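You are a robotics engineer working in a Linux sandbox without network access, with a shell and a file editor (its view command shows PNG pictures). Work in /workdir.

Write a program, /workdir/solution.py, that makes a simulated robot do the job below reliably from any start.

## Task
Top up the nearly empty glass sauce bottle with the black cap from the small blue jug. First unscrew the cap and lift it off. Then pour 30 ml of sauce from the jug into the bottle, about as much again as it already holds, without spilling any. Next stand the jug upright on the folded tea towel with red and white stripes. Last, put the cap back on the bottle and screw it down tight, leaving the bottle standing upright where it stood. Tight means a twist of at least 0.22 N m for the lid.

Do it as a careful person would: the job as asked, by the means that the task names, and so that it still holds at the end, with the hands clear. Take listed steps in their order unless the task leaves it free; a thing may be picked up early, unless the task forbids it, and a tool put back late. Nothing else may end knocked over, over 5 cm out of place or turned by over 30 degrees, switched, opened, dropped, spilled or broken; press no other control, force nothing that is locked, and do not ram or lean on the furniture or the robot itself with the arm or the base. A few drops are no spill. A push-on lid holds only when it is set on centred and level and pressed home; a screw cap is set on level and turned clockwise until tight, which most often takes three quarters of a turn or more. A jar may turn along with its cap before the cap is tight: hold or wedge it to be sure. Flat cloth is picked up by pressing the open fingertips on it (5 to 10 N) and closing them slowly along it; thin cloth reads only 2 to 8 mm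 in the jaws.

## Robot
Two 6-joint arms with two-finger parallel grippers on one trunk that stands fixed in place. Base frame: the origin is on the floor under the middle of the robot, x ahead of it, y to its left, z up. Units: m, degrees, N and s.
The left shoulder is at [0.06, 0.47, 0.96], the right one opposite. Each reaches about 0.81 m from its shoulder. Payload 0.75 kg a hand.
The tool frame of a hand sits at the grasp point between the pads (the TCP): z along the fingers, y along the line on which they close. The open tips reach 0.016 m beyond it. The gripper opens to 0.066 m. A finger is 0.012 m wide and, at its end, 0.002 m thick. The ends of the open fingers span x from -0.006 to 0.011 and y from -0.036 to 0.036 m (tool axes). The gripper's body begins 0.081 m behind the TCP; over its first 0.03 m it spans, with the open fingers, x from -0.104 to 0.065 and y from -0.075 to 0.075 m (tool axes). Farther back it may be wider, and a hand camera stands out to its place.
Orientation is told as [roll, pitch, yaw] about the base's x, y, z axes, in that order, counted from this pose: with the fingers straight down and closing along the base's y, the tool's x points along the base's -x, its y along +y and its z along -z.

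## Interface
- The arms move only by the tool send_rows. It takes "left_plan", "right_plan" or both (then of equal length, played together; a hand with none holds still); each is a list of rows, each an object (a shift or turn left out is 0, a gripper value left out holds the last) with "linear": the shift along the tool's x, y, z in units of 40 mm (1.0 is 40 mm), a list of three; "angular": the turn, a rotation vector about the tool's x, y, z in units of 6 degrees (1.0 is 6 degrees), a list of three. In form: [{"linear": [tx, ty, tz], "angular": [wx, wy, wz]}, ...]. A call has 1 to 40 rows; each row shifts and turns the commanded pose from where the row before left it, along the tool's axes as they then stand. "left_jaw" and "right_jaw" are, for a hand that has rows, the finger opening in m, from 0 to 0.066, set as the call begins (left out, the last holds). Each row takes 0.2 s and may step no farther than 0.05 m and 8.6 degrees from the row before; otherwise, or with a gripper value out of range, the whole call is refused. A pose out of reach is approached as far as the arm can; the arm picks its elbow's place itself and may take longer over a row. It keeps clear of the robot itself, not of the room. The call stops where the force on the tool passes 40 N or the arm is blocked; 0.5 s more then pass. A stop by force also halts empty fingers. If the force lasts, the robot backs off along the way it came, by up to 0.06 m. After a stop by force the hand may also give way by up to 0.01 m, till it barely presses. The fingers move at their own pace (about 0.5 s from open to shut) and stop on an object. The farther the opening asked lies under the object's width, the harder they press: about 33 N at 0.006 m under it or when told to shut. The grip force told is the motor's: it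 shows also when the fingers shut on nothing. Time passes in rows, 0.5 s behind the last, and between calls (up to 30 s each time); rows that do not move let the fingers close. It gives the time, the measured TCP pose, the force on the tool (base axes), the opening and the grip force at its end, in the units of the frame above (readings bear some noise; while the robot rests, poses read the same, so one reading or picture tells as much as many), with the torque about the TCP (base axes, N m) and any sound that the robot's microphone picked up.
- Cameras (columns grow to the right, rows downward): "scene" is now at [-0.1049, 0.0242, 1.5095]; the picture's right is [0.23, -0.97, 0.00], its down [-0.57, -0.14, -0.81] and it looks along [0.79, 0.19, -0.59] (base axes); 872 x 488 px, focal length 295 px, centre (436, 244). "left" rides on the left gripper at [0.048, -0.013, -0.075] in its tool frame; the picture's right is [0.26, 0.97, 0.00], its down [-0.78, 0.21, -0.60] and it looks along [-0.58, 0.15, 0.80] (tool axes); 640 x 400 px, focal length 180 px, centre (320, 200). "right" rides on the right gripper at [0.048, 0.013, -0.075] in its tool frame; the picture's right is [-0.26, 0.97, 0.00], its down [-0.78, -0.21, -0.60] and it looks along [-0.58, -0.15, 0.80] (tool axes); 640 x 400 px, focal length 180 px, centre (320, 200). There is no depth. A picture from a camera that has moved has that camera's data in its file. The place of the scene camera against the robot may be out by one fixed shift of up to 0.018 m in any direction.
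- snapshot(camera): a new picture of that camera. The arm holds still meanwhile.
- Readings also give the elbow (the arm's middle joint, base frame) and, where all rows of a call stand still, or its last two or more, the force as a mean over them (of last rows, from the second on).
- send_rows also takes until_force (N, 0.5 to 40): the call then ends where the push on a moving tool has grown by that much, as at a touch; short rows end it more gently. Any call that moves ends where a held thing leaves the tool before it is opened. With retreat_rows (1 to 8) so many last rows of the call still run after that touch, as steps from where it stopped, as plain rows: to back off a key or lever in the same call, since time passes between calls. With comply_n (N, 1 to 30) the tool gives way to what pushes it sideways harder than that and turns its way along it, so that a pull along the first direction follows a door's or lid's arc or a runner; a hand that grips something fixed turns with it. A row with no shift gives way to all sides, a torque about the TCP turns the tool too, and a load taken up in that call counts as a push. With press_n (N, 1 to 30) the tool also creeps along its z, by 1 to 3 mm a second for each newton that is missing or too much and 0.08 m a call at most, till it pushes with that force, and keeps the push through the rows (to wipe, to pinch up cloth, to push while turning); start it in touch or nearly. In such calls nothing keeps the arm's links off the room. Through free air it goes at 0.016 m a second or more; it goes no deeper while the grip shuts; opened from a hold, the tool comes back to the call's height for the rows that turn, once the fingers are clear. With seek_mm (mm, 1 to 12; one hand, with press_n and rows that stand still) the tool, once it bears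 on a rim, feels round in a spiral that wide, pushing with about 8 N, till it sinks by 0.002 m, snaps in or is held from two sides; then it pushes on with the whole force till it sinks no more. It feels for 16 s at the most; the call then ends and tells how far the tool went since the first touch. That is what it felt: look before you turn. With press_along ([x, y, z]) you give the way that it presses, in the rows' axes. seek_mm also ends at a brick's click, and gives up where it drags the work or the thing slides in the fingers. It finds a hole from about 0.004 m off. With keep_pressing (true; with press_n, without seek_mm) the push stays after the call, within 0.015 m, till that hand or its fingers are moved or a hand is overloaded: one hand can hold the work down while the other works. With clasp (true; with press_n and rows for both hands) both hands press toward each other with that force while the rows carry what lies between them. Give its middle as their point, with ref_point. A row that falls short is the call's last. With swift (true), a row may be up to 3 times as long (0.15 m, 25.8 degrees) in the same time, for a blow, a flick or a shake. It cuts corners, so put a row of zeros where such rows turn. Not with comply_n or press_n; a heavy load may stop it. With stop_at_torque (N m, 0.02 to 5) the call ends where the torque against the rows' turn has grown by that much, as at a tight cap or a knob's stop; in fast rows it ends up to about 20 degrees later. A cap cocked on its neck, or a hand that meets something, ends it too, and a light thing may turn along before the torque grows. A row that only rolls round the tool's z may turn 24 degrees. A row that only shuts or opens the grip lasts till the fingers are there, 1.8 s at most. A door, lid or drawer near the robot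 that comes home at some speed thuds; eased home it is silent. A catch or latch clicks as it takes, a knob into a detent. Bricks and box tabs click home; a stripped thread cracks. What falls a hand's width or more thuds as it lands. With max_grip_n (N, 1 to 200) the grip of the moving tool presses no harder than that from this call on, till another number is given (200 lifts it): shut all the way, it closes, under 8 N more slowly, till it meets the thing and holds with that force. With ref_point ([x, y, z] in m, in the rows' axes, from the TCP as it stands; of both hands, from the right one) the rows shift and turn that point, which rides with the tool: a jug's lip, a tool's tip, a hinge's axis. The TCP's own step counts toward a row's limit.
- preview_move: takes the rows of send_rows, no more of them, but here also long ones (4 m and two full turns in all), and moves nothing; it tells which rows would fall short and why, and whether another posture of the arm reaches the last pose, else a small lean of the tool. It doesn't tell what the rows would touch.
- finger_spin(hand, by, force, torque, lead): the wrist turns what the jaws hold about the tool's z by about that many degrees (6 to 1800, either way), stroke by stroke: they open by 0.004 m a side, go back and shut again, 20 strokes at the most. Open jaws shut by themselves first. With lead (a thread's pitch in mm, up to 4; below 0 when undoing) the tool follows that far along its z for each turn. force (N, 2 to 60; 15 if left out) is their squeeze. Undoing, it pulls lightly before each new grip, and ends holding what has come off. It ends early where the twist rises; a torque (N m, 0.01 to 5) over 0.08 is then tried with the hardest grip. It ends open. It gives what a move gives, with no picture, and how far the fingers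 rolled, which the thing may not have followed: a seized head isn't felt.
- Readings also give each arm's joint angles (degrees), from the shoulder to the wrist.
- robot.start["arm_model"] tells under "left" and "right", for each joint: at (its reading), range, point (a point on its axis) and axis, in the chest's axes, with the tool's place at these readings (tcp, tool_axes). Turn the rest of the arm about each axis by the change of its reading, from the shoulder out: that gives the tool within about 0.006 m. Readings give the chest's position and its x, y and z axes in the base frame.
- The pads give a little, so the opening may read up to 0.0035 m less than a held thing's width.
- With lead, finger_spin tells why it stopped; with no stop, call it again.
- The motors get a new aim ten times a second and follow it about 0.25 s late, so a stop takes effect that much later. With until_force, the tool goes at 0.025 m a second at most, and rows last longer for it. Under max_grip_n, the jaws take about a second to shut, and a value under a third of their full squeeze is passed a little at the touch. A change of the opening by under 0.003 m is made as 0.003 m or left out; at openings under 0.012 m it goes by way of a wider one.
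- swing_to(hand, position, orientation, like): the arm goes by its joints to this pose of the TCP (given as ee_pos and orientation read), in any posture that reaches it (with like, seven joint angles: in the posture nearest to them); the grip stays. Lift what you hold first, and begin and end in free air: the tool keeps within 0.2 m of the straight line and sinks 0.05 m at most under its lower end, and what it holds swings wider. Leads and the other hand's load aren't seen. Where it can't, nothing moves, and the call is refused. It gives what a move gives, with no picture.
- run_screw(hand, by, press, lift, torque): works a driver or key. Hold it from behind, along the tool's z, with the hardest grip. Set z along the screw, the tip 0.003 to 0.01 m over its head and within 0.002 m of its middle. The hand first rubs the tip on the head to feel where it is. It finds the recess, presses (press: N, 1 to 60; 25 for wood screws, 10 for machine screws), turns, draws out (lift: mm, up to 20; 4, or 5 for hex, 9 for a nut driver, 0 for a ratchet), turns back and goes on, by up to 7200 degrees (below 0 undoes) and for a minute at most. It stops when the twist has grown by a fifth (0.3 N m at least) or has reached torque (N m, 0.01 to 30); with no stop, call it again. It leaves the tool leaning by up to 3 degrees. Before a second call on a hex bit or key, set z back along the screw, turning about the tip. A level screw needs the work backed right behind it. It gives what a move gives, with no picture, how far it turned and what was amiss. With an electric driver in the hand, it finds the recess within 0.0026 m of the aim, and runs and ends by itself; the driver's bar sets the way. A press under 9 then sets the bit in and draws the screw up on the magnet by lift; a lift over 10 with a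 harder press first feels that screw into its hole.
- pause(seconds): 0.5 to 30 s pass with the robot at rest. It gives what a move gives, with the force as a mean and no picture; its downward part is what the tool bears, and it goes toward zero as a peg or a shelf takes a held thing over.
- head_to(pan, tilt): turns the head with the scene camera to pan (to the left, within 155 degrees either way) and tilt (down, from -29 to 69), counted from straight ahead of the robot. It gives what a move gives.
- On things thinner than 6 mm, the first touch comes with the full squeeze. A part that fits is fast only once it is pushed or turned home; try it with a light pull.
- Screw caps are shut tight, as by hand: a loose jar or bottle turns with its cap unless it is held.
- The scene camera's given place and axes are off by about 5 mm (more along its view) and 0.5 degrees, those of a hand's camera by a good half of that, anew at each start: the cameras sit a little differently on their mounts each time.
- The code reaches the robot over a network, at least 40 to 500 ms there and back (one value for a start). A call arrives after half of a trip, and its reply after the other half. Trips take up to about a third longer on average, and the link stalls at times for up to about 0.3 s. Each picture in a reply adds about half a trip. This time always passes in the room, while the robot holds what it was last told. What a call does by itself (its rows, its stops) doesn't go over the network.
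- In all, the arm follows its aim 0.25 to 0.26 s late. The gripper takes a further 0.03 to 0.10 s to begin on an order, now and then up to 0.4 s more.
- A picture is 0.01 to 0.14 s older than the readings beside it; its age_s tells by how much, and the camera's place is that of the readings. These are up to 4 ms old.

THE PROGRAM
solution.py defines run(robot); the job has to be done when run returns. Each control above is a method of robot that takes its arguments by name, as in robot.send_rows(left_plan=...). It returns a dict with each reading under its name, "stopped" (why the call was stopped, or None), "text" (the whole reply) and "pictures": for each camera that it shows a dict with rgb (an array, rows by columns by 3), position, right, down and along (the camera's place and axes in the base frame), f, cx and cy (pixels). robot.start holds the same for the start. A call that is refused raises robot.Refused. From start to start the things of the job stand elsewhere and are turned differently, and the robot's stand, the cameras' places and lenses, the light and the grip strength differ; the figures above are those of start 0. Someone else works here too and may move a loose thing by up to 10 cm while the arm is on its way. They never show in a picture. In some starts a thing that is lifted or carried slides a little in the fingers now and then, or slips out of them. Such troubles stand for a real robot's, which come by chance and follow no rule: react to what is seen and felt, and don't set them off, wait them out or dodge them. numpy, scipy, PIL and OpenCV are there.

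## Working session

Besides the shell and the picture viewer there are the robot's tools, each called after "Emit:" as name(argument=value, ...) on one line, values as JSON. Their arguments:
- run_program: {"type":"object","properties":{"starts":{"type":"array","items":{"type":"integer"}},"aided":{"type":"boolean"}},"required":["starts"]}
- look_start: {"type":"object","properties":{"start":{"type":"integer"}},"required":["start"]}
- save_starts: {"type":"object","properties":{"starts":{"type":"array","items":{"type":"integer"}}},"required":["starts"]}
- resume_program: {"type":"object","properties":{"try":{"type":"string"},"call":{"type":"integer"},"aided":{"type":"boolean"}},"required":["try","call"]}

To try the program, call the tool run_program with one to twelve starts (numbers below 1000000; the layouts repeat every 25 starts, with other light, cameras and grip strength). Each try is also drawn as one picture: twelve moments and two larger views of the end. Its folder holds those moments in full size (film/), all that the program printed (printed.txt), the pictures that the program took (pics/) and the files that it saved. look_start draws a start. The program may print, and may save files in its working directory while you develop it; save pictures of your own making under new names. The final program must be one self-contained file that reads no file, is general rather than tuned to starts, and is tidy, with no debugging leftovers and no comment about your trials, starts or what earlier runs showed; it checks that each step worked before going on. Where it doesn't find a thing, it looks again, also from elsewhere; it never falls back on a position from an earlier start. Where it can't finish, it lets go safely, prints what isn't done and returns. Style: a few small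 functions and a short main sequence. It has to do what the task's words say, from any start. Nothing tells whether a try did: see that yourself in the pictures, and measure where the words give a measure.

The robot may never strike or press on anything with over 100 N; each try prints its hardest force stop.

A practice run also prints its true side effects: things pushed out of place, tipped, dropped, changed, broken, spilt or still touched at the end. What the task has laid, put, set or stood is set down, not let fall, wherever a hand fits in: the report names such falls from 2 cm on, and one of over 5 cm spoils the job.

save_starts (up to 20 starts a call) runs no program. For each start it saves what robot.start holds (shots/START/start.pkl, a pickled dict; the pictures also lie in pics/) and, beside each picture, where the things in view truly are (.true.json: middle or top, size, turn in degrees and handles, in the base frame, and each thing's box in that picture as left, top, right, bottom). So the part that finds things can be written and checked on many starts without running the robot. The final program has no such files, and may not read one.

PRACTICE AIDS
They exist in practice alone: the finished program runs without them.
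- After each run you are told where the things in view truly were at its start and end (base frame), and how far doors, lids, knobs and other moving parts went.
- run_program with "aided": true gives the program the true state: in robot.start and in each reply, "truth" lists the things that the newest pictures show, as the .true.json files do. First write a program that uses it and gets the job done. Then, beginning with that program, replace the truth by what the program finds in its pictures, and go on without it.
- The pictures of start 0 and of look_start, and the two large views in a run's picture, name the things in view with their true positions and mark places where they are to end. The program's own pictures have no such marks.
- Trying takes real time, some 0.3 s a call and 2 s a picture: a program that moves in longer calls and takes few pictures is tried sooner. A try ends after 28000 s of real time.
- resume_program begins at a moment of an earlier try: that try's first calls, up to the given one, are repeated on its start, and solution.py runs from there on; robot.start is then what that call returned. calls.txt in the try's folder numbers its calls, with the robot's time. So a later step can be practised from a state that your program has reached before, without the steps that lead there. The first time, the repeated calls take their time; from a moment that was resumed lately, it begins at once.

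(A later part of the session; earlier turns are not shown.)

Emit:
run_program(starts=[103,106,107,109,112,115,116,119,121,122,123,124], aided=true)

```text
start 103: the program ran to its end; ended at 748 s after 289 calls; force stops 0; side effects: none; picture: runs/035_start103/film.png
truly, at the start (base frame, m): hot sauce bottle middle [0.571, 0.138, 0.999], turned -119.0 degrees; cream jug middle [0.34, 0.187, 0.965], turned -86.0 degrees; folded tea towel middle [0.401, -0.012, 0.923], turned -97.0 degrees; lid middle [0.571, 0.138, 1.078], turned -119.0 degrees; empty seltzer can middle [0.368, 0.55, 0.976], turned -90.0 degrees; date stamp middle [0.344, 0.34, 0.954], turned -90.0 degrees; empty seltzer can middle [0.368, 0.635, 0.976], turned -90.0 degrees; empty seltzer can middle [0.368, 0.72, 0.976], turned -90.0 degrees; label card middle [0.504, 0.37, 0.916], turned 0.0 degrees; can crusher ram middle [0.628, 0.6, 1.134], slid to -0.0 (shut 0.0, open 0.126); can crusher lever middle [0.675, 0.556, 1.301], turned to -0.0 degrees (shut 0.0, open 115.0)
truly, at the end (base frame, m): hot sauce bottle middle [0.578, 0.125, 0.999], turned -57.0 degrees; cream jug middle [0.456, -0.036, 0.98], turned 7.0 degrees; folded tea towel middle [0.401, -0.012, 0.923], turned -97.0 degrees; lid middle [0.578, 0.125, 1.079], turned 90.0 degrees; empty seltzer can middle [0.368, 0.55, 0.976], turned -90.0 degrees; date stamp middle [0.344, 0.34, 0.954], turned -90.0 degrees; empty seltzer can middle [0.368, 0.635, 0.976], turned -90.0 degrees; empty seltzer can middle [0.368, 0.72, 0.976], turned -90.0 degrees; label card middle [0.504, 0.37, 0.916], turned 0.0 degrees; can crusher ram middle [0.628, 0.6, 1.134], slid to -0.0 (shut 0.0, open 0.126); can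 crusher lever middle [0.675, 0.556, 1.301], turned to -0.0 degrees (shut 0.0, open 115.0)
truly, parts that move: can crusher ram slides from 0 (shut) to 126 (open) mm: -0 at the start, -0 to -0 on the way, -0 at the end; can crusher lever turns from 0 (shut) to 115 (open) degrees: -0 at the start, -0 to -0 on the way, -0 at the end; returns cupboard drawer slides from 0 (shut) to 420 (open) mm: 0 at the start, 0 to 0 on the way, 0 at the end
Done.
calls 289 clock 747.6 real 4401 {'snapshot': 357.5, 'send_rows': 3789.5, 'pause': 54.4} cpu 190 MB 240 09:55:14

start 106: the program ran to its end; ended at 917 s after 374 calls; force stops 0; side effects: none; picture: runs/035_start106/film.png
truly, at the start (base frame, m): hot sauce bottle middle [0.535, 0.164, 0.999], turned -133.0 degrees; cream jug middle [0.388, 0.109, 0.965], turned -27.0 degrees; folded tea towel middle [0.518, -0.088, 0.923], turned -88.0 degrees; lid middle [0.535, 0.164, 1.078], turned -133.0 degrees; empty seltzer can middle [0.368, 0.55, 0.976], turned -90.0 degrees; empty seltzer can middle [0.368, 0.635, 0.976], turned -90.0 degrees; empty seltzer can middle [0.368, 0.72, 0.976], turned -90.0 degrees; date stamp middle [0.378, 0.232, 0.954], turned -90.0 degrees; can crusher ram middle [0.628, 0.6, 1.134], slid to -0.0 (shut 0.0, open 0.126); label card middle [0.538, 0.262, 0.916], turned 0.0 degrees; can crusher lever middle [0.675, 0.556, 1.301], turned to -0.0 degrees (shut 0.0, open 115.0)
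truly, at the end (base frame, m): hot sauce bottle middle [0.541, 0.161, 0.999], turned 161.0 degrees; cream jug middle [0.555, -0.091, 0.98], turned -22.0 degrees; folded tea towel middle [0.518, -0.088, 0.923], turned -88.0 degrees; lid middle [0.541, 0.161, 1.078], turned 78.0 degrees; empty seltzer can middle [0.368, 0.55, 0.976], turned -90.0 degrees; empty seltzer can middle [0.368, 0.635, 0.976], turned -90.0 degrees; empty seltzer can middle [0.368, 0.72, 0.976], turned -90.0 degrees; date stamp middle [0.378, 0.232, 0.954], turned -90.0 degrees; can crusher ram middle [0.628, 0.6, 1.134], slid to -0.0 (shut 0.0, open 0.126); label card middle [0.538, 0.262, 0.916], turned 0.0 degrees; can crusher lever middle [0.675, 0.556, 1.301], turned to -0.0 degrees (shut 0.0, open 115.0)
truly, parts that move: can crusher ram slides from 0 (shut) to 126 (open) mm: -0 at the start, -0 to -0 on the way, -0 at the end; can crusher lever turns from 0 (shut) to 115 (open) degrees: -0 at the start, -0 to -0 on the way, -0 at the end; returns cupboard drawer slides from 0 (shut) to 420 (open) mm: 0 at the start, 0 to 0 on the way, 0 at the end
Trying to pour 30 ml into the bottle: what the right hand lifted slid in its fingers.
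Trying to pour 30 ml into the bottle: what the right hand lifted slid in its fingers.
Done.
calls 374 clock 916.8 real 3518 {'snapshot': 256.6, 'send_rows': 3026.9, 'pause': 29.6} cpu 192 MB 237 09:55:13

start 107: the program ran to its end; ended at 860 s after 318 calls; force stops 0; side effects: none; picture: runs/035_start107/film.png
truly, at the start (base frame, m): hot sauce bottle middle [0.509, 0.033, 0.999], turned 35.0 degrees; cream jug middle [0.511, 0.155, 0.965], turned -178.0 degrees; folded tea towel middle [0.465, -0.129, 0.923], turned -87.0 degrees; lid middle [0.509, 0.033, 1.078], turned 35.0 degrees; empty seltzer can middle [0.368, 0.5, 0.976], turned -90.0 degrees; empty seltzer can middle [0.368, 0.585, 0.976], turned -90.0 degrees; empty seltzer can middle [0.368, 0.67, 0.976], turned -90.0 degrees; date stamp middle [0.378, 0.232, 0.954], turned -90.0 degrees; can crusher ram middle [0.628, 0.55, 1.134], slid to -0.0 (shut 0.0, open 0.126); label card middle [0.538, 0.262, 0.916], turned 0.0 degrees; can crusher lever middle [0.675, 0.506, 1.301], turned to -0.0 degrees (shut 0.0, open 115.0)
truly, at the end (base frame, m): hot sauce bottle middle [0.503, 0.03, 0.999], turned 47.0 degrees; cream jug middle [0.493, -0.15, 0.98], turned -160.0 degrees; folded tea towel middle [0.465, -0.129, 0.923], turned -87.0 degrees; lid middle [0.503, 0.03, 1.079], turned -126.0 degrees; empty seltzer can middle [0.368, 0.5, 0.976], turned -90.0 degrees; empty seltzer can middle [0.368, 0.585, 0.976], turned -90.0 degrees; date stamp middle [0.378, 0.232, 0.954], turned -90.0 degrees; can crusher ram middle [0.628, 0.55, 1.134], slid to -0.0 (shut 0.0, open 0.126); label card middle [0.538, 0.262, 0.916], turned 0.0 degrees; can crusher lever middle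 [0.675, 0.506, 1.301], turned to -0.0 degrees (shut 0.0, open 115.0)
truly, parts that move: can crusher ram slides from 0 (shut) to 126 (open) mm: -0 at the start, -0 to -0 on the way, -0 at the end; can crusher lever turns from 0 (shut) to 115 (open) degrees: -0 at the start, -0 to -0 on the way, -0 at the end; returns cupboard drawer slides from 0 (shut) to 420 (open) mm: 0 at the start, 0 to 0 on the way, 0 at the end
Trying to put the cap back on and screw it tight: the cap did not go onto the neck.
Done.
calls 318 clock 859.6 real 4918 {'snapshot': 442.9, 'send_rows': 4228.9, 'pause': 50.3} cpu 184 MB 236 09:55:09

start 109: the program ran to its end; ended at 795 s after 291 calls; force stops 0; side effects: none; picture: runs/035_start109/film.png
truly, at the start (base frame, m): hot sauce bottle middle [0.5, 0.049, 0.999], turned -45.0 degrees; cream jug middle [0.597, 0.158, 0.965], turned -4.0 degrees; folded tea towel middle [0.49, -0.158, 0.923], turned 109.0 degrees; lid middle [0.5, 0.049, 1.078], turned -45.0 degrees; empty seltzer can middle [0.418, 0.45, 0.976], turned -90.0 degrees; empty seltzer can middle [0.418, 0.535, 0.976], turned -90.0 degrees; empty seltzer can middle [0.418, 0.62, 0.976], turned -90.0 degrees; date stamp middle [0.459, 0.24, 0.954], turned -90.0 degrees; can crusher ram middle [0.678, 0.5, 1.134], slid to -0.0 (shut 0.0, open 0.126); label card middle [0.619, 0.27, 0.916], turned 0.0 degrees; can crusher lever middle [0.725, 0.456, 1.301], turned to -0.0 degrees (shut 0.0, open 115.0)
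truly, at the end (base frame, m): hot sauce bottle middle [0.504, 0.038, 0.999], turned 18.0 degrees; cream jug middle [0.569, -0.18, 0.98], turned -27.0 degrees; folded tea towel middle [0.49, -0.158, 0.923], turned 109.0 degrees; lid middle [0.504, 0.038, 1.079], turned 174.0 degrees; empty seltzer can middle [0.418, 0.45, 0.976], turned -90.0 degrees; empty seltzer can middle [0.418, 0.535, 0.976], turned -90.0 degrees; empty seltzer can middle [0.418, 0.62, 0.976], turned -90.0 degrees; date stamp middle [0.459, 0.24, 0.954], turned -90.0 degrees; can crusher ram middle [0.678, 0.5, 1.134], slid to -0.0 (shut 0.0, open 0.126)
truly, parts that move: can crusher ram slides from 0 (shut) to 126 (open) mm: -0 at the start, -0 to -0 on the way, -0 at the end; can crusher lever turns from 0 (shut) to 115 (open) degrees: -0 at the start, -0 to -0 on the way, -0 at the end; returns cupboard drawer slides from 0 (shut) to 420 (open) mm: 0 at the start, 0 to 0 on the way, 0 at the end
Done.
calls 291 clock 794.5 real 4893 {'snapshot': 451.4, 'send_rows': 4190.9, 'pause': 61.0} cpu 177 MB 236 09:53:36

start 112: the program ran to its end; ended at 844 s after 302 calls; force stops 0; side effects: none; picture: runs/035_start112/film.png
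truly, at the start (base frame, m): hot sauce bottle middle [0.402, 0.006, 0.999], turned -4.0 degrees; cream jug middle [0.482, 0.174, 0.965], turned -180.0 degrees; folded tea towel middle [0.354, -0.166, 0.923], turned -152.0 degrees; lid middle [0.402, 0.006, 1.078], turned -4.0 degrees; empty seltzer can middle [0.368, 0.435, 0.976], turned -90.0 degrees; empty seltzer can middle [0.368, 0.52, 0.976], turned -90.0 degrees; empty seltzer can middle [0.368, 0.35, 0.976], turned -90.0 degrees; date stamp middle [0.378, 0.234, 0.954], turned -90.0 degrees; can crusher ram middle [0.628, 0.4, 1.134], slid to -0.0 (shut 0.0, open 0.126); label card middle [0.538, 0.264, 0.916], turned 0.0 degrees; can crusher lever middle [0.675, 0.356, 1.301], turned to -0.0 degrees (shut 0.0, open 115.0); dirty plate middle [0.458, 0.78, 0.927], turned 180.0 degrees
truly, at the end (base frame, m): hot sauce bottle middle [0.395, 0.013, 0.999], turned -23.0 degrees; cream jug middle [0.295, -0.117, 0.98], turned 133.0 degrees; folded tea towel middle [0.354, -0.166, 0.923], turned -153.0 degrees; lid middle [0.395, 0.013, 1.079], turned -152.0 degrees; empty seltzer can middle [0.368, 0.435, 0.976], turned -90.0 degrees; empty seltzer can middle [0.368, 0.52, 0.976], turned -90.0 degrees; empty seltzer can middle [0.368, 0.35, 0.976], turned -90.0 degrees; date stamp middle [0.378, 0.234, 0.954], turned -90.0 degrees; can crusher ram middle [0.628, 0.4, 1.134], slid to -0.0 (shut 0.0, open 0.126); label card middle [0.538, 0.264, 0.916], turned 0.0 degrees; dirty plate middle [0.458, 0.78, 0.927], turned 180.0 degrees; can crusher lever middle [0.675, 0.356, 1.301], turned to -0.0 degrees (shut 0.0, open 115.0)
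truly, parts that move: can crusher ram slides from 0 (shut) to 126 (open) mm: -0 at the start, -0 to -0 on the way, -0 at the end; can crusher lever turns from 0 (shut) to 115 (open) degrees: -0 at the start, -0 to -0 on the way, -0 at the end; returns cupboard drawer slides from 0 (shut) to 420 (open) mm: 0 at the start, 0 to 0 on the way, 0 at the end
Done.
calls 302 clock 843.6 real 5173 {'snapshot': 478.7, 'send_rows': 4436.4, 'pause': 50.5} cpu 193 MB 240 09:53:31

start 115: the program ran to its end; ended at 794 s after 295 calls; force stops 0; side effects: none; picture: runs/035_start115/film.png
truly, at the start (base frame, m): hot sauce bottle middle [0.41, 0.089, 0.999], turned -124.0 degrees; cream jug middle [0.571, 0.165, 0.965], turned 176.0 degrees; folded tea towel middle [0.408, -0.101, 0.923], turned -141.0 degrees; lid middle [0.41, 0.089, 1.078], turned -124.0 degrees; empty seltzer can middle [0.368, 0.5, 0.976], turned -90.0 degrees; empty seltzer can middle [0.368, 0.585, 0.976], turned -90.0 degrees; empty seltzer can middle [0.368, 0.67, 0.976], turned -90.0 degrees; date stamp middle [0.378, 0.238, 0.954], turned -90.0 degrees; can crusher ram middle [0.628, 0.55, 1.134], slid to -0.0 (shut 0.0, open 0.126); label card middle [0.538, 0.268, 0.916], turned 0.0 degrees; can crusher lever middle [0.675, 0.506, 1.301], turned to -0.0 degrees (shut 0.0, open 115.0)
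truly, at the end (base frame, m): hot sauce bottle middle [0.415, 0.089, 0.999], turned -110.0 degrees; cream jug middle [0.436, -0.134, 0.98], turned -147.0 degrees; folded tea towel middle [0.408, -0.101, 0.923], turned -141.0 degrees; lid middle [0.415, 0.089, 1.079], turned 93.0 degrees; empty seltzer can middle [0.368, 0.5, 0.976], turned -90.0 degrees; empty seltzer can middle [0.368, 0.585, 0.976], turned -90.0 degrees; empty seltzer can middle [0.368, 0.67, 0.976], turned -90.0 degrees; date stamp middle [0.378, 0.238, 0.954], turned -90.0 degrees; can crusher ram middle [0.628, 0.55, 1.134], slid to -0.0 (shut 0.0, open 0.126); label card middle [0.538, 0.268, 0.916], turned 0.0 degrees; can crusher lever middle [0.675, 0.506, 1.301], turned to -0.0 degrees (shut 0.0, open 115.0)
truly, parts that move: can crusher ram slides from 0 (shut) to 126 (open) mm: -0 at the start, -0 to -0 on the way, -0 at the end; can crusher lever turns from 0 (shut) to 115 (open) degrees: -0 at the start, -0 to -0 on the way, -0 at the end; returns cupboard drawer slides from 0 (shut) to 420 (open) mm: 0 at the start, 0 to 0 on the way, 0 at the end
Done.
calls 295 clock 793.8 real 4634 {'snapshot': 395.3, 'send_rows': 3992.9, 'pause': 48.1} cpu 188 MB 246 09:55:03

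start 116: the program ran to its end; ended at 913 s after 341 calls; force stops 0; side effects: bottle was pushed out of place; picture: runs/035_start116/film.png
truly, at the start (base frame, m): hot sauce bottle middle [0.602, 0.052, 0.999], turned 175.0 degrees; cream jug middle [0.48, 0.193, 0.965], turned 105.0 degrees; folded tea towel middle [0.395, -0.091, 0.923], turned -84.0 degrees; lid middle [0.602, 0.052, 1.078], turned 175.0 degrees; empty seltzer can middle [0.368, 0.55, 0.976], turned -90.0 degrees; empty seltzer can middle [0.368, 0.635, 0.976], turned -90.0 degrees; date stamp middle [0.378, 0.3, 0.954], turned -90.0 degrees; empty seltzer can middle [0.368, 0.72, 0.976], turned -90.0 degrees; can crusher ram middle [0.628, 0.6, 1.134], slid to -0.0 (shut 0.0, open 0.126); label card middle [0.538, 0.33, 0.916], turned 0.0 degrees; can crusher lever middle [0.675, 0.556, 1.301], turned to -0.0 degrees (shut 0.0, open 115.0)
truly, at the end (base frame, m): hot sauce bottle middle [0.376, 0.084, 0.999], turned 37.0 degrees; cream jug middle [0.422, -0.079, 0.98], turned -145.0 degrees; folded tea towel middle [0.395, -0.09, 0.923], turned -84.0 degrees; lid middle [0.46, 0.21, 0.923], turned -124.0 degrees; label card middle [0.538, 0.33, 0.916], turned 0.0 degrees; date stamp middle [0.378, 0.3, 0.954], turned -90.0 degrees; empty carton middle [0.7, 0.2, 1.032], turned -90.0 degrees; empty carton middle [0.7, 0.085, 1.032], turned -90.0 degrees; empty carton middle [0.7, -0.03, 1.032], turned -90.0 degrees; returns cupboard drawer middle [0.489, 0.32, 0.751], slid to 0.0 (shut 0.0, open 0.42); lid middle [0.81, 0.3, 1.034], turned 180.0 degrees; empty seltzer can middle [0.368, 0.55, 0.976], turned -90.0 degrees
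truly, parts that move: can crusher ram slides from 0 (shut) to 126 (open) mm: -0 at the start, -0 to -0 on the way, -0 at the end; can crusher lever turns from 0 (shut) to 115 (open) degrees: -0 at the start, -0 to -0 on the way, -0 at the end; returns cupboard drawer slides from 0 (shut) to 420 (open) mm: 0 at the start, 0 to 0 on the way, 0 at the end
Trying to put the cap back on and screw it tight: the right hand did not get a proper hold.
Trying to put the cap back on and screw it tight: the cap did not go onto the neck.
Trying to put the cap back on and screw it tight: the cap did not go onto the neck.
Trying to put the cap back on and screw it tight: the cap did not go onto the neck.
Not done: put the cap back on and screw it tight; stand the bottle where it stood
calls 341 clock 913.4 real 4979 {'snapshot': 398.4, 'send_rows': 4310.8, 'pause': 50.2} cpu 206 MB 238 09:52:18

start 119: the program ran to its end; ended at 955 s after 325 calls; force stops 0; side effects: none; picture: runs/035_start119/film.png
truly, at the start (base frame, m): hot sauce bottle middle [0.359, 0.035, 0.999], turned 102.0 degrees; cream jug middle [0.53, 0.115, 0.965], turned -147.0 degrees; folded tea towel middle [0.355, -0.142, 0.923], turned 73.0 degrees; lid middle [0.359, 0.035, 1.078], turned 102.0 degrees; empty seltzer can middle [0.368, 0.45, 0.976], turned -90.0 degrees; empty seltzer can middle [0.368, 0.535, 0.976], turned -90.0 degrees; empty seltzer can middle [0.368, 0.62, 0.976], turned -90.0 degrees; date stamp middle [0.291, 0.24, 0.954], turned -90.0 degrees; can crusher ram middle [0.628, 0.5, 1.134], slid to -0.0 (shut 0.0, open 0.126); label card middle [0.451, 0.27, 0.916], turned 0.0 degrees; can crusher lever middle [0.675, 0.456, 1.301], turned to -0.0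 degrees (shut 0.0, open 115.0)
truly, at the end (base frame, m): hot sauce bottle middle [0.365, 0.025, 0.999], turned 101.0 degrees; cream jug middle [0.383, -0.179, 0.98], turned -167.0 degrees; folded tea towel middle [0.355, -0.142, 0.923], turned 73.0 degrees; lid middle [0.365, 0.025, 1.078], turned -44.0 degrees; empty seltzer can middle [0.368, 0.45, 0.976], turned -90.0 degrees; empty seltzer can middle [0.368, 0.535, 0.976], turned -90.0 degrees; empty seltzer can middle [0.368, 0.62, 0.976], turned -90.0 degrees; date stamp middle [0.291, 0.24, 0.954], turned -90.0 degrees; can crusher ram middle [0.628, 0.5, 1.134], slid to -0.0 (shut 0.0, open 0.126); label card middle [0.451, 0.27, 0.916], turned 0.0 degrees; can crusher lever middle [0.675, 0.456, 1.301], turned to -0.0 degrees (shut 0.0, open 115.0)
truly, parts that move: can crusher ram slides from 0 (shut) to 126 (open) mm: -0 at the start, -0 to -0 on the way, -0 at the end; can crusher lever turns from 0 (shut) to 115 (open) degrees: -0 at the start, -0 to -0 on the way, -0 at the end; returns cupboard drawer slides from 0 (shut) to 420 (open) mm: 0 at the start, 0 to 0 on the way, 0 at the end
Done.
calls 325 clock 954.1 real 5677 {'snapshot': 613.8, 'send_rows': 4760.1, 'pause': 87.7} cpu 205 MB 237 09:52:15

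start 121: the program ran to its end; ended at 885 s after 363 calls; force stops 1, the hardest at 40 N; side effects: bottle was pushed out of place; bottle is still touched; picture: runs/035_start121/film.png
truly, at the start (base frame, m): hot sauce bottle middle [0.659, 0.287, 0.999], turned 18.0 degrees; cream jug middle [0.533, 0.287, 0.965], turned 148.0 degrees; folded tea towel middle [0.426, 0.033, 0.923], turned -108.0 degrees; lid middle [0.659, 0.287, 1.078], turned 18.0 degrees; empty seltzer can middle [0.418, 0.5, 0.976], turned -90.0 degrees; empty seltzer can middle [0.418, 0.585, 0.976], turned -90.0 degrees; date stamp middle [0.428, 0.411, 0.954], turned -90.0 degrees; empty seltzer can middle [0.418, 0.67, 0.976], turned -90.0 degrees; label card middle [0.588, 0.441, 0.916], turned 0.0 degrees; can crusher ram middle [0.678, 0.55, 1.134], slid to -0.0 (shut 0.0, open 0.126); can crusher lever middle [0.725, 0.506, 1.301], turned to -0.0 degrees (shut 0.0, open 115.0)
truly, at the end (base frame, m): hot sauce bottle middle [0.269, 0.055, 1.145], turned 15.0 degrees; cream jug middle [0.438, -0.005, 0.98], turned -177.0 degrees; folded tea towel middle [0.426, 0.033, 0.923], turned -108.0 degrees; lid middle [0.411, 0.258, 0.923], turned -168.0 degrees; empty seltzer can middle [0.418, 0.5, 0.976], turned -90.0 degrees; date stamp middle [0.428, 0.411, 0.954], turned -90.0 degrees; empty seltzer can middle [0.418, 0.585, 0.976], turned -90.0 degrees; empty seltzer can middle [0.418, 0.67, 0.976], turned -90.0 degrees; label card middle [0.588, 0.441, 0.916], turned 0.0 degrees; can crusher ram middle [0.678, 0.55, 1.134], slid to -0.0 (shut 0.0, open 0.126)
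truly, parts that move: can crusher ram slides from 0 (shut) to 126 (open) mm: -0 at the start, -0 to -0 on the way, -0 at the end; can crusher lever turns from 0 (shut) to 115 (open) degrees: -0 at the start, -0 to -0 on the way, -0 at the end; returns cupboard drawer slides from 0 (shut) to 420 (open) mm: 0 at the start, 0 to 0 on the way, 0 at the end
Trying to put the cap back on and screw it tight: the cap did not go onto the neck.
Trying to put the cap back on and screw it tight: the cap did not go onto the neck.
Trying to put the cap back on and screw it tight: the cap did not go onto the neck.
Trying to put the cap back on and screw it tight: the left arm cannot go that way.
Not done: put the cap back on and screw it tight; stand the bottle where it stood
calls 363 clock 884.5 real 5560 {'snapshot': 446.7, 'send_rows': 4768.0, 'pause': 138.7} cpu 185 MB 254 09:52:13

start 122: the program ran to its end; ended at 963 s after 468 calls; force stops 0; side effects: spilled 134 ml or g; spilled 134 ml, and the words allow no drop; bottle was pushed out of place; something was spilt; picture: runs/035_start122/film.png
truly, at the start (base frame, m): hot sauce bottle middle [0.496, 0.06, 0.999], turned -7.0 degrees; cream jug middle [0.39, 0.189, 0.965], turned 1.0 degrees; folded tea towel middle [0.486, -0.118, 0.923], turned -17.0 degrees; lid middle [0.496, 0.06, 1.078], turned -7.0 degrees; empty seltzer can middle [0.368, 0.45, 0.976], turned -90.0 degrees; empty seltzer can middle [0.368, 0.535, 0.976], turned -90.0 degrees; empty seltzer can middle [0.368, 0.62, 0.976], turned -90.0 degrees; date stamp middle [0.279, 0.24, 0.954], turned -90.0 degrees; can crusher ram middle [0.628, 0.5, 1.134], slid to -0.0 (shut 0.0, open 0.126); label card middle [0.439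, 0.27, 0.916], turned 0.0 degrees; can crusher lever middle [0.675, 0.456, 1.301], turned to -0.0 degrees (shut 0.0, open 115.0)
truly, at the end (base frame, m): hot sauce bottle middle [0.336, -0.204, 0.999], turned 10.0 degrees; cream jug middle [0.36, 0.054, 0.965], turned -64.0 degrees; folded tea towel middle [0.486, -0.118, 0.923], turned -17.0 degrees; lid middle [0.258, 0.276, 1.21], turned -143.0 degrees; date stamp middle [0.279, 0.24, 0.954], turned -90.0 degrees; empty seltzer can middle [0.368, 0.45, 0.976], turned -90.0 degrees; label card middle [0.439, 0.27, 0.916], turned 0.0 degrees; empty seltzer can middle [0.368, 0.535, 0.976], turned -90.0 degrees; empty seltzer can middle [0.368, 0.62, 0.976], turned -90.0 degrees; can crusher ram middle [0.628, 0.5, 1.134], slid to -0.0 (shut 0.0, open 0.126)
truly, parts that move: can crusher ram slides from 0 (shut) to 126 (open) mm: -0 at the start, -0 to -0 on the way, -0 at the end; can crusher lever turns from 0 (shut) to 115 (open) degrees: -0 at the start, -0 to -0 on the way, -0 at the end; returns cupboard drawer slides from 0 (shut) to 420 (open) mm: 0 at the start, 0 to 0 on the way, 0 at the end
Trying to pour 30 ml into the bottle: the jug gives no more sauce.
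Trying to pour 30 ml into the bottle: the jug has slid in the fingers.
Trying to pour 30 ml into the bottle: the jug has slid in the fingers.
Trying to pour 30 ml into the bottle: the left hand does not see its thing where it should be.
Not done: pour 30 ml into the bottle; stand the jug on the towel; put the cap back on and screw it tight; stand the bottle where it stood
calls 468 clock 963.3 real 10393 {'snapshot': 848.7, 'send_rows': 8592.9, 'pause': 664.9} cpu 264 MB 240 09:53:31

start 123: the program ran to its end; ended at 929 s after 351 calls; force stops 0; side effects: spilled 1 ml, and the words allow no drop; picture: runs/035_start123/film.png
truly, at the start (base frame, m): hot sauce bottle middle [0.42, -0.002, 0.999], turned 60.0 degrees; cream jug middle [0.393, 0.13, 0.965], turned 180.0 degrees; folded tea towel middle [0.396, -0.195, 0.923], turned 77.0 degrees; lid middle [0.42, -0.002, 1.078], turned 60.0 degrees; empty seltzer can middle [0.368, 0.485, 0.976], turned -90.0 degrees; empty seltzer can middle [0.368, 0.4, 0.976], turned -90.0 degrees; empty seltzer can middle [0.368, 0.57, 0.976], turned -90.0 degrees; can crusher ram middle [0.628, 0.45, 1.134], slid to -0.0 (shut 0.0, open 0.126); date stamp middle [0.289, 0.19, 0.954], turned -90.0 degrees; label card middle [0.449, 0.22, 0.916], turned 0.0 degrees; can crusher lever middle [0.675, 0.406, 1.301], turned to -0.0 degrees (shut 0.0, open 115.0)
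truly, at the end (base frame, m): hot sauce bottle middle [0.415, -0.004, 0.999], turned 54.0 degrees; cream jug middle [0.429, -0.203, 0.98], turned -157.0 degrees; folded tea towel middle [0.397, -0.195, 0.923], turned 77.0 degrees; lid middle [0.415, -0.004, 1.079], turned -127.0 degrees; empty seltzer can middle [0.368, 0.485, 0.976], turned -90.0 degrees; empty seltzer can middle [0.368, 0.4, 0.976], turned -90.0 degrees; empty seltzer can middle [0.368, 0.57, 0.976], turned -90.0 degrees; can crusher ram middle [0.628, 0.45, 1.134], slid to -0.0 (shut 0.0, open 0.126); date stamp middle [0.289, 0.19, 0.954], turned -90.0 degrees; label card middle [0.449, 0.22, 0.916], turned 0.0 degrees; can crusher lever middle [0.675, 0.406, 1.301], turned to -0.0 degrees (shut 0.0, open 115.0)
truly, parts that move: can crusher ram slides from 0 (shut) to 126 (open) mm: -0 at the start, -0 to -0 on the way, -0 at the end; can crusher lever turns from 0 (shut) to 115 (open) degrees: -0 at the start, -0 to -0 on the way, -0 at the end; returns cupboard drawer slides from 0 (shut) to 420 (open) mm: 0 at the start, 0 to 0 on the way, 0 at the end
Trying to pour 30 ml into the bottle: the two pictures of the jug do not agree.
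Trying to stand the bottle where it stood: the left hand did not get a proper hold.
Trying to stand the bottle where it stood: the left hand did not get a proper hold.
Done.
calls 351 clock 928.9 real 5389 {'snapshot': 369.4, 'send_rows': 4729.3, 'pause': 51.3} cpu 225 MB 240 09:52:14

start 124: the program ran to its end; ended at 881 s after 295 calls; force stops 0; side effects: none; picture: runs/035_start124/film.png
truly, at the start (base frame, m): hot sauce bottle middle [0.46, 0.027, 0.999], turned -148.0 degrees; cream jug middle [0.482, 0.135, 0.965], turned -180.0 degrees; folded tea towel middle [0.356, -0.157, 0.923], turned 66.0 degrees; lid middle [0.46, 0.027, 1.078], turned -148.0 degrees; empty seltzer can middle [0.368, 0.435, 0.976], turned -90.0 degrees; empty seltzer can middle [0.368, 0.52, 0.976], turned -90.0 degrees; empty seltzer can middle [0.368, 0.35, 0.976], turned -90.0 degrees; can crusher ram middle [0.628, 0.4, 1.134], slid to -0.0 (shut 0.0, open 0.126); date stamp middle [0.378, 0.195, 0.954], turned -90.0 degrees; can crusher lever middle [0.675, 0.356, 1.301], turned to -0.0 degrees (shut 0.0, open 115.0); label card middle [0.538, 0.225, 0.916], turned 0.0 degrees; dirty plate middle [0.458, 0.78, 0.927], turned 180.0 degrees
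truly, at the end (base frame, m): hot sauce bottle middle [0.462, 0.031, 0.999], turned 175.0 degrees; cream jug middle [0.401, -0.204, 0.98], turned -156.0 degrees; folded tea towel middle [0.357, -0.156, 0.923], turned 66.0 degrees; lid middle [0.462, 0.031, 1.079], turned 24.0 degrees; empty seltzer can middle [0.368, 0.435, 0.976], turned -90.0 degrees; empty seltzer can middle [0.368, 0.52, 0.976], turned -90.0 degrees; empty seltzer can middle [0.368, 0.35, 0.976], turned -90.0 degrees; can crusher ram middle [0.628, 0.4, 1.134], slid to -0.0 (shut 0.0, open 0.126); date stamp middle [0.378, 0.195, 0.954], turned -90.0 degrees; label card middle [0.538, 0.225, 0.916], turned 0.0 degrees; can crusher lever middle [0.675, 0.356, 1.301], turned to -0.0 degrees (shut 0.0, open 115.0)
truly, parts that move: can crusher ram slides from 0 (shut) to 126 (open) mm: -0 at the start, -0 to -0 on the way, -0 at the end; can crusher lever turns from 0 (shut) to 115 (open) degrees: -0 at the start, -0 to -0 on the way, -0 at the end; returns cupboard drawer slides from 0 (shut) to 420 (open) mm: 0 at the start, 0 to 0 on the way, 0 at the end
Done.
calls 295 clock 879.9 real 4898 {'snapshot': 536.5, 'send_rows': 4085.6, 'pause': 43.7} cpu 214 MB 238 09:53:32
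```

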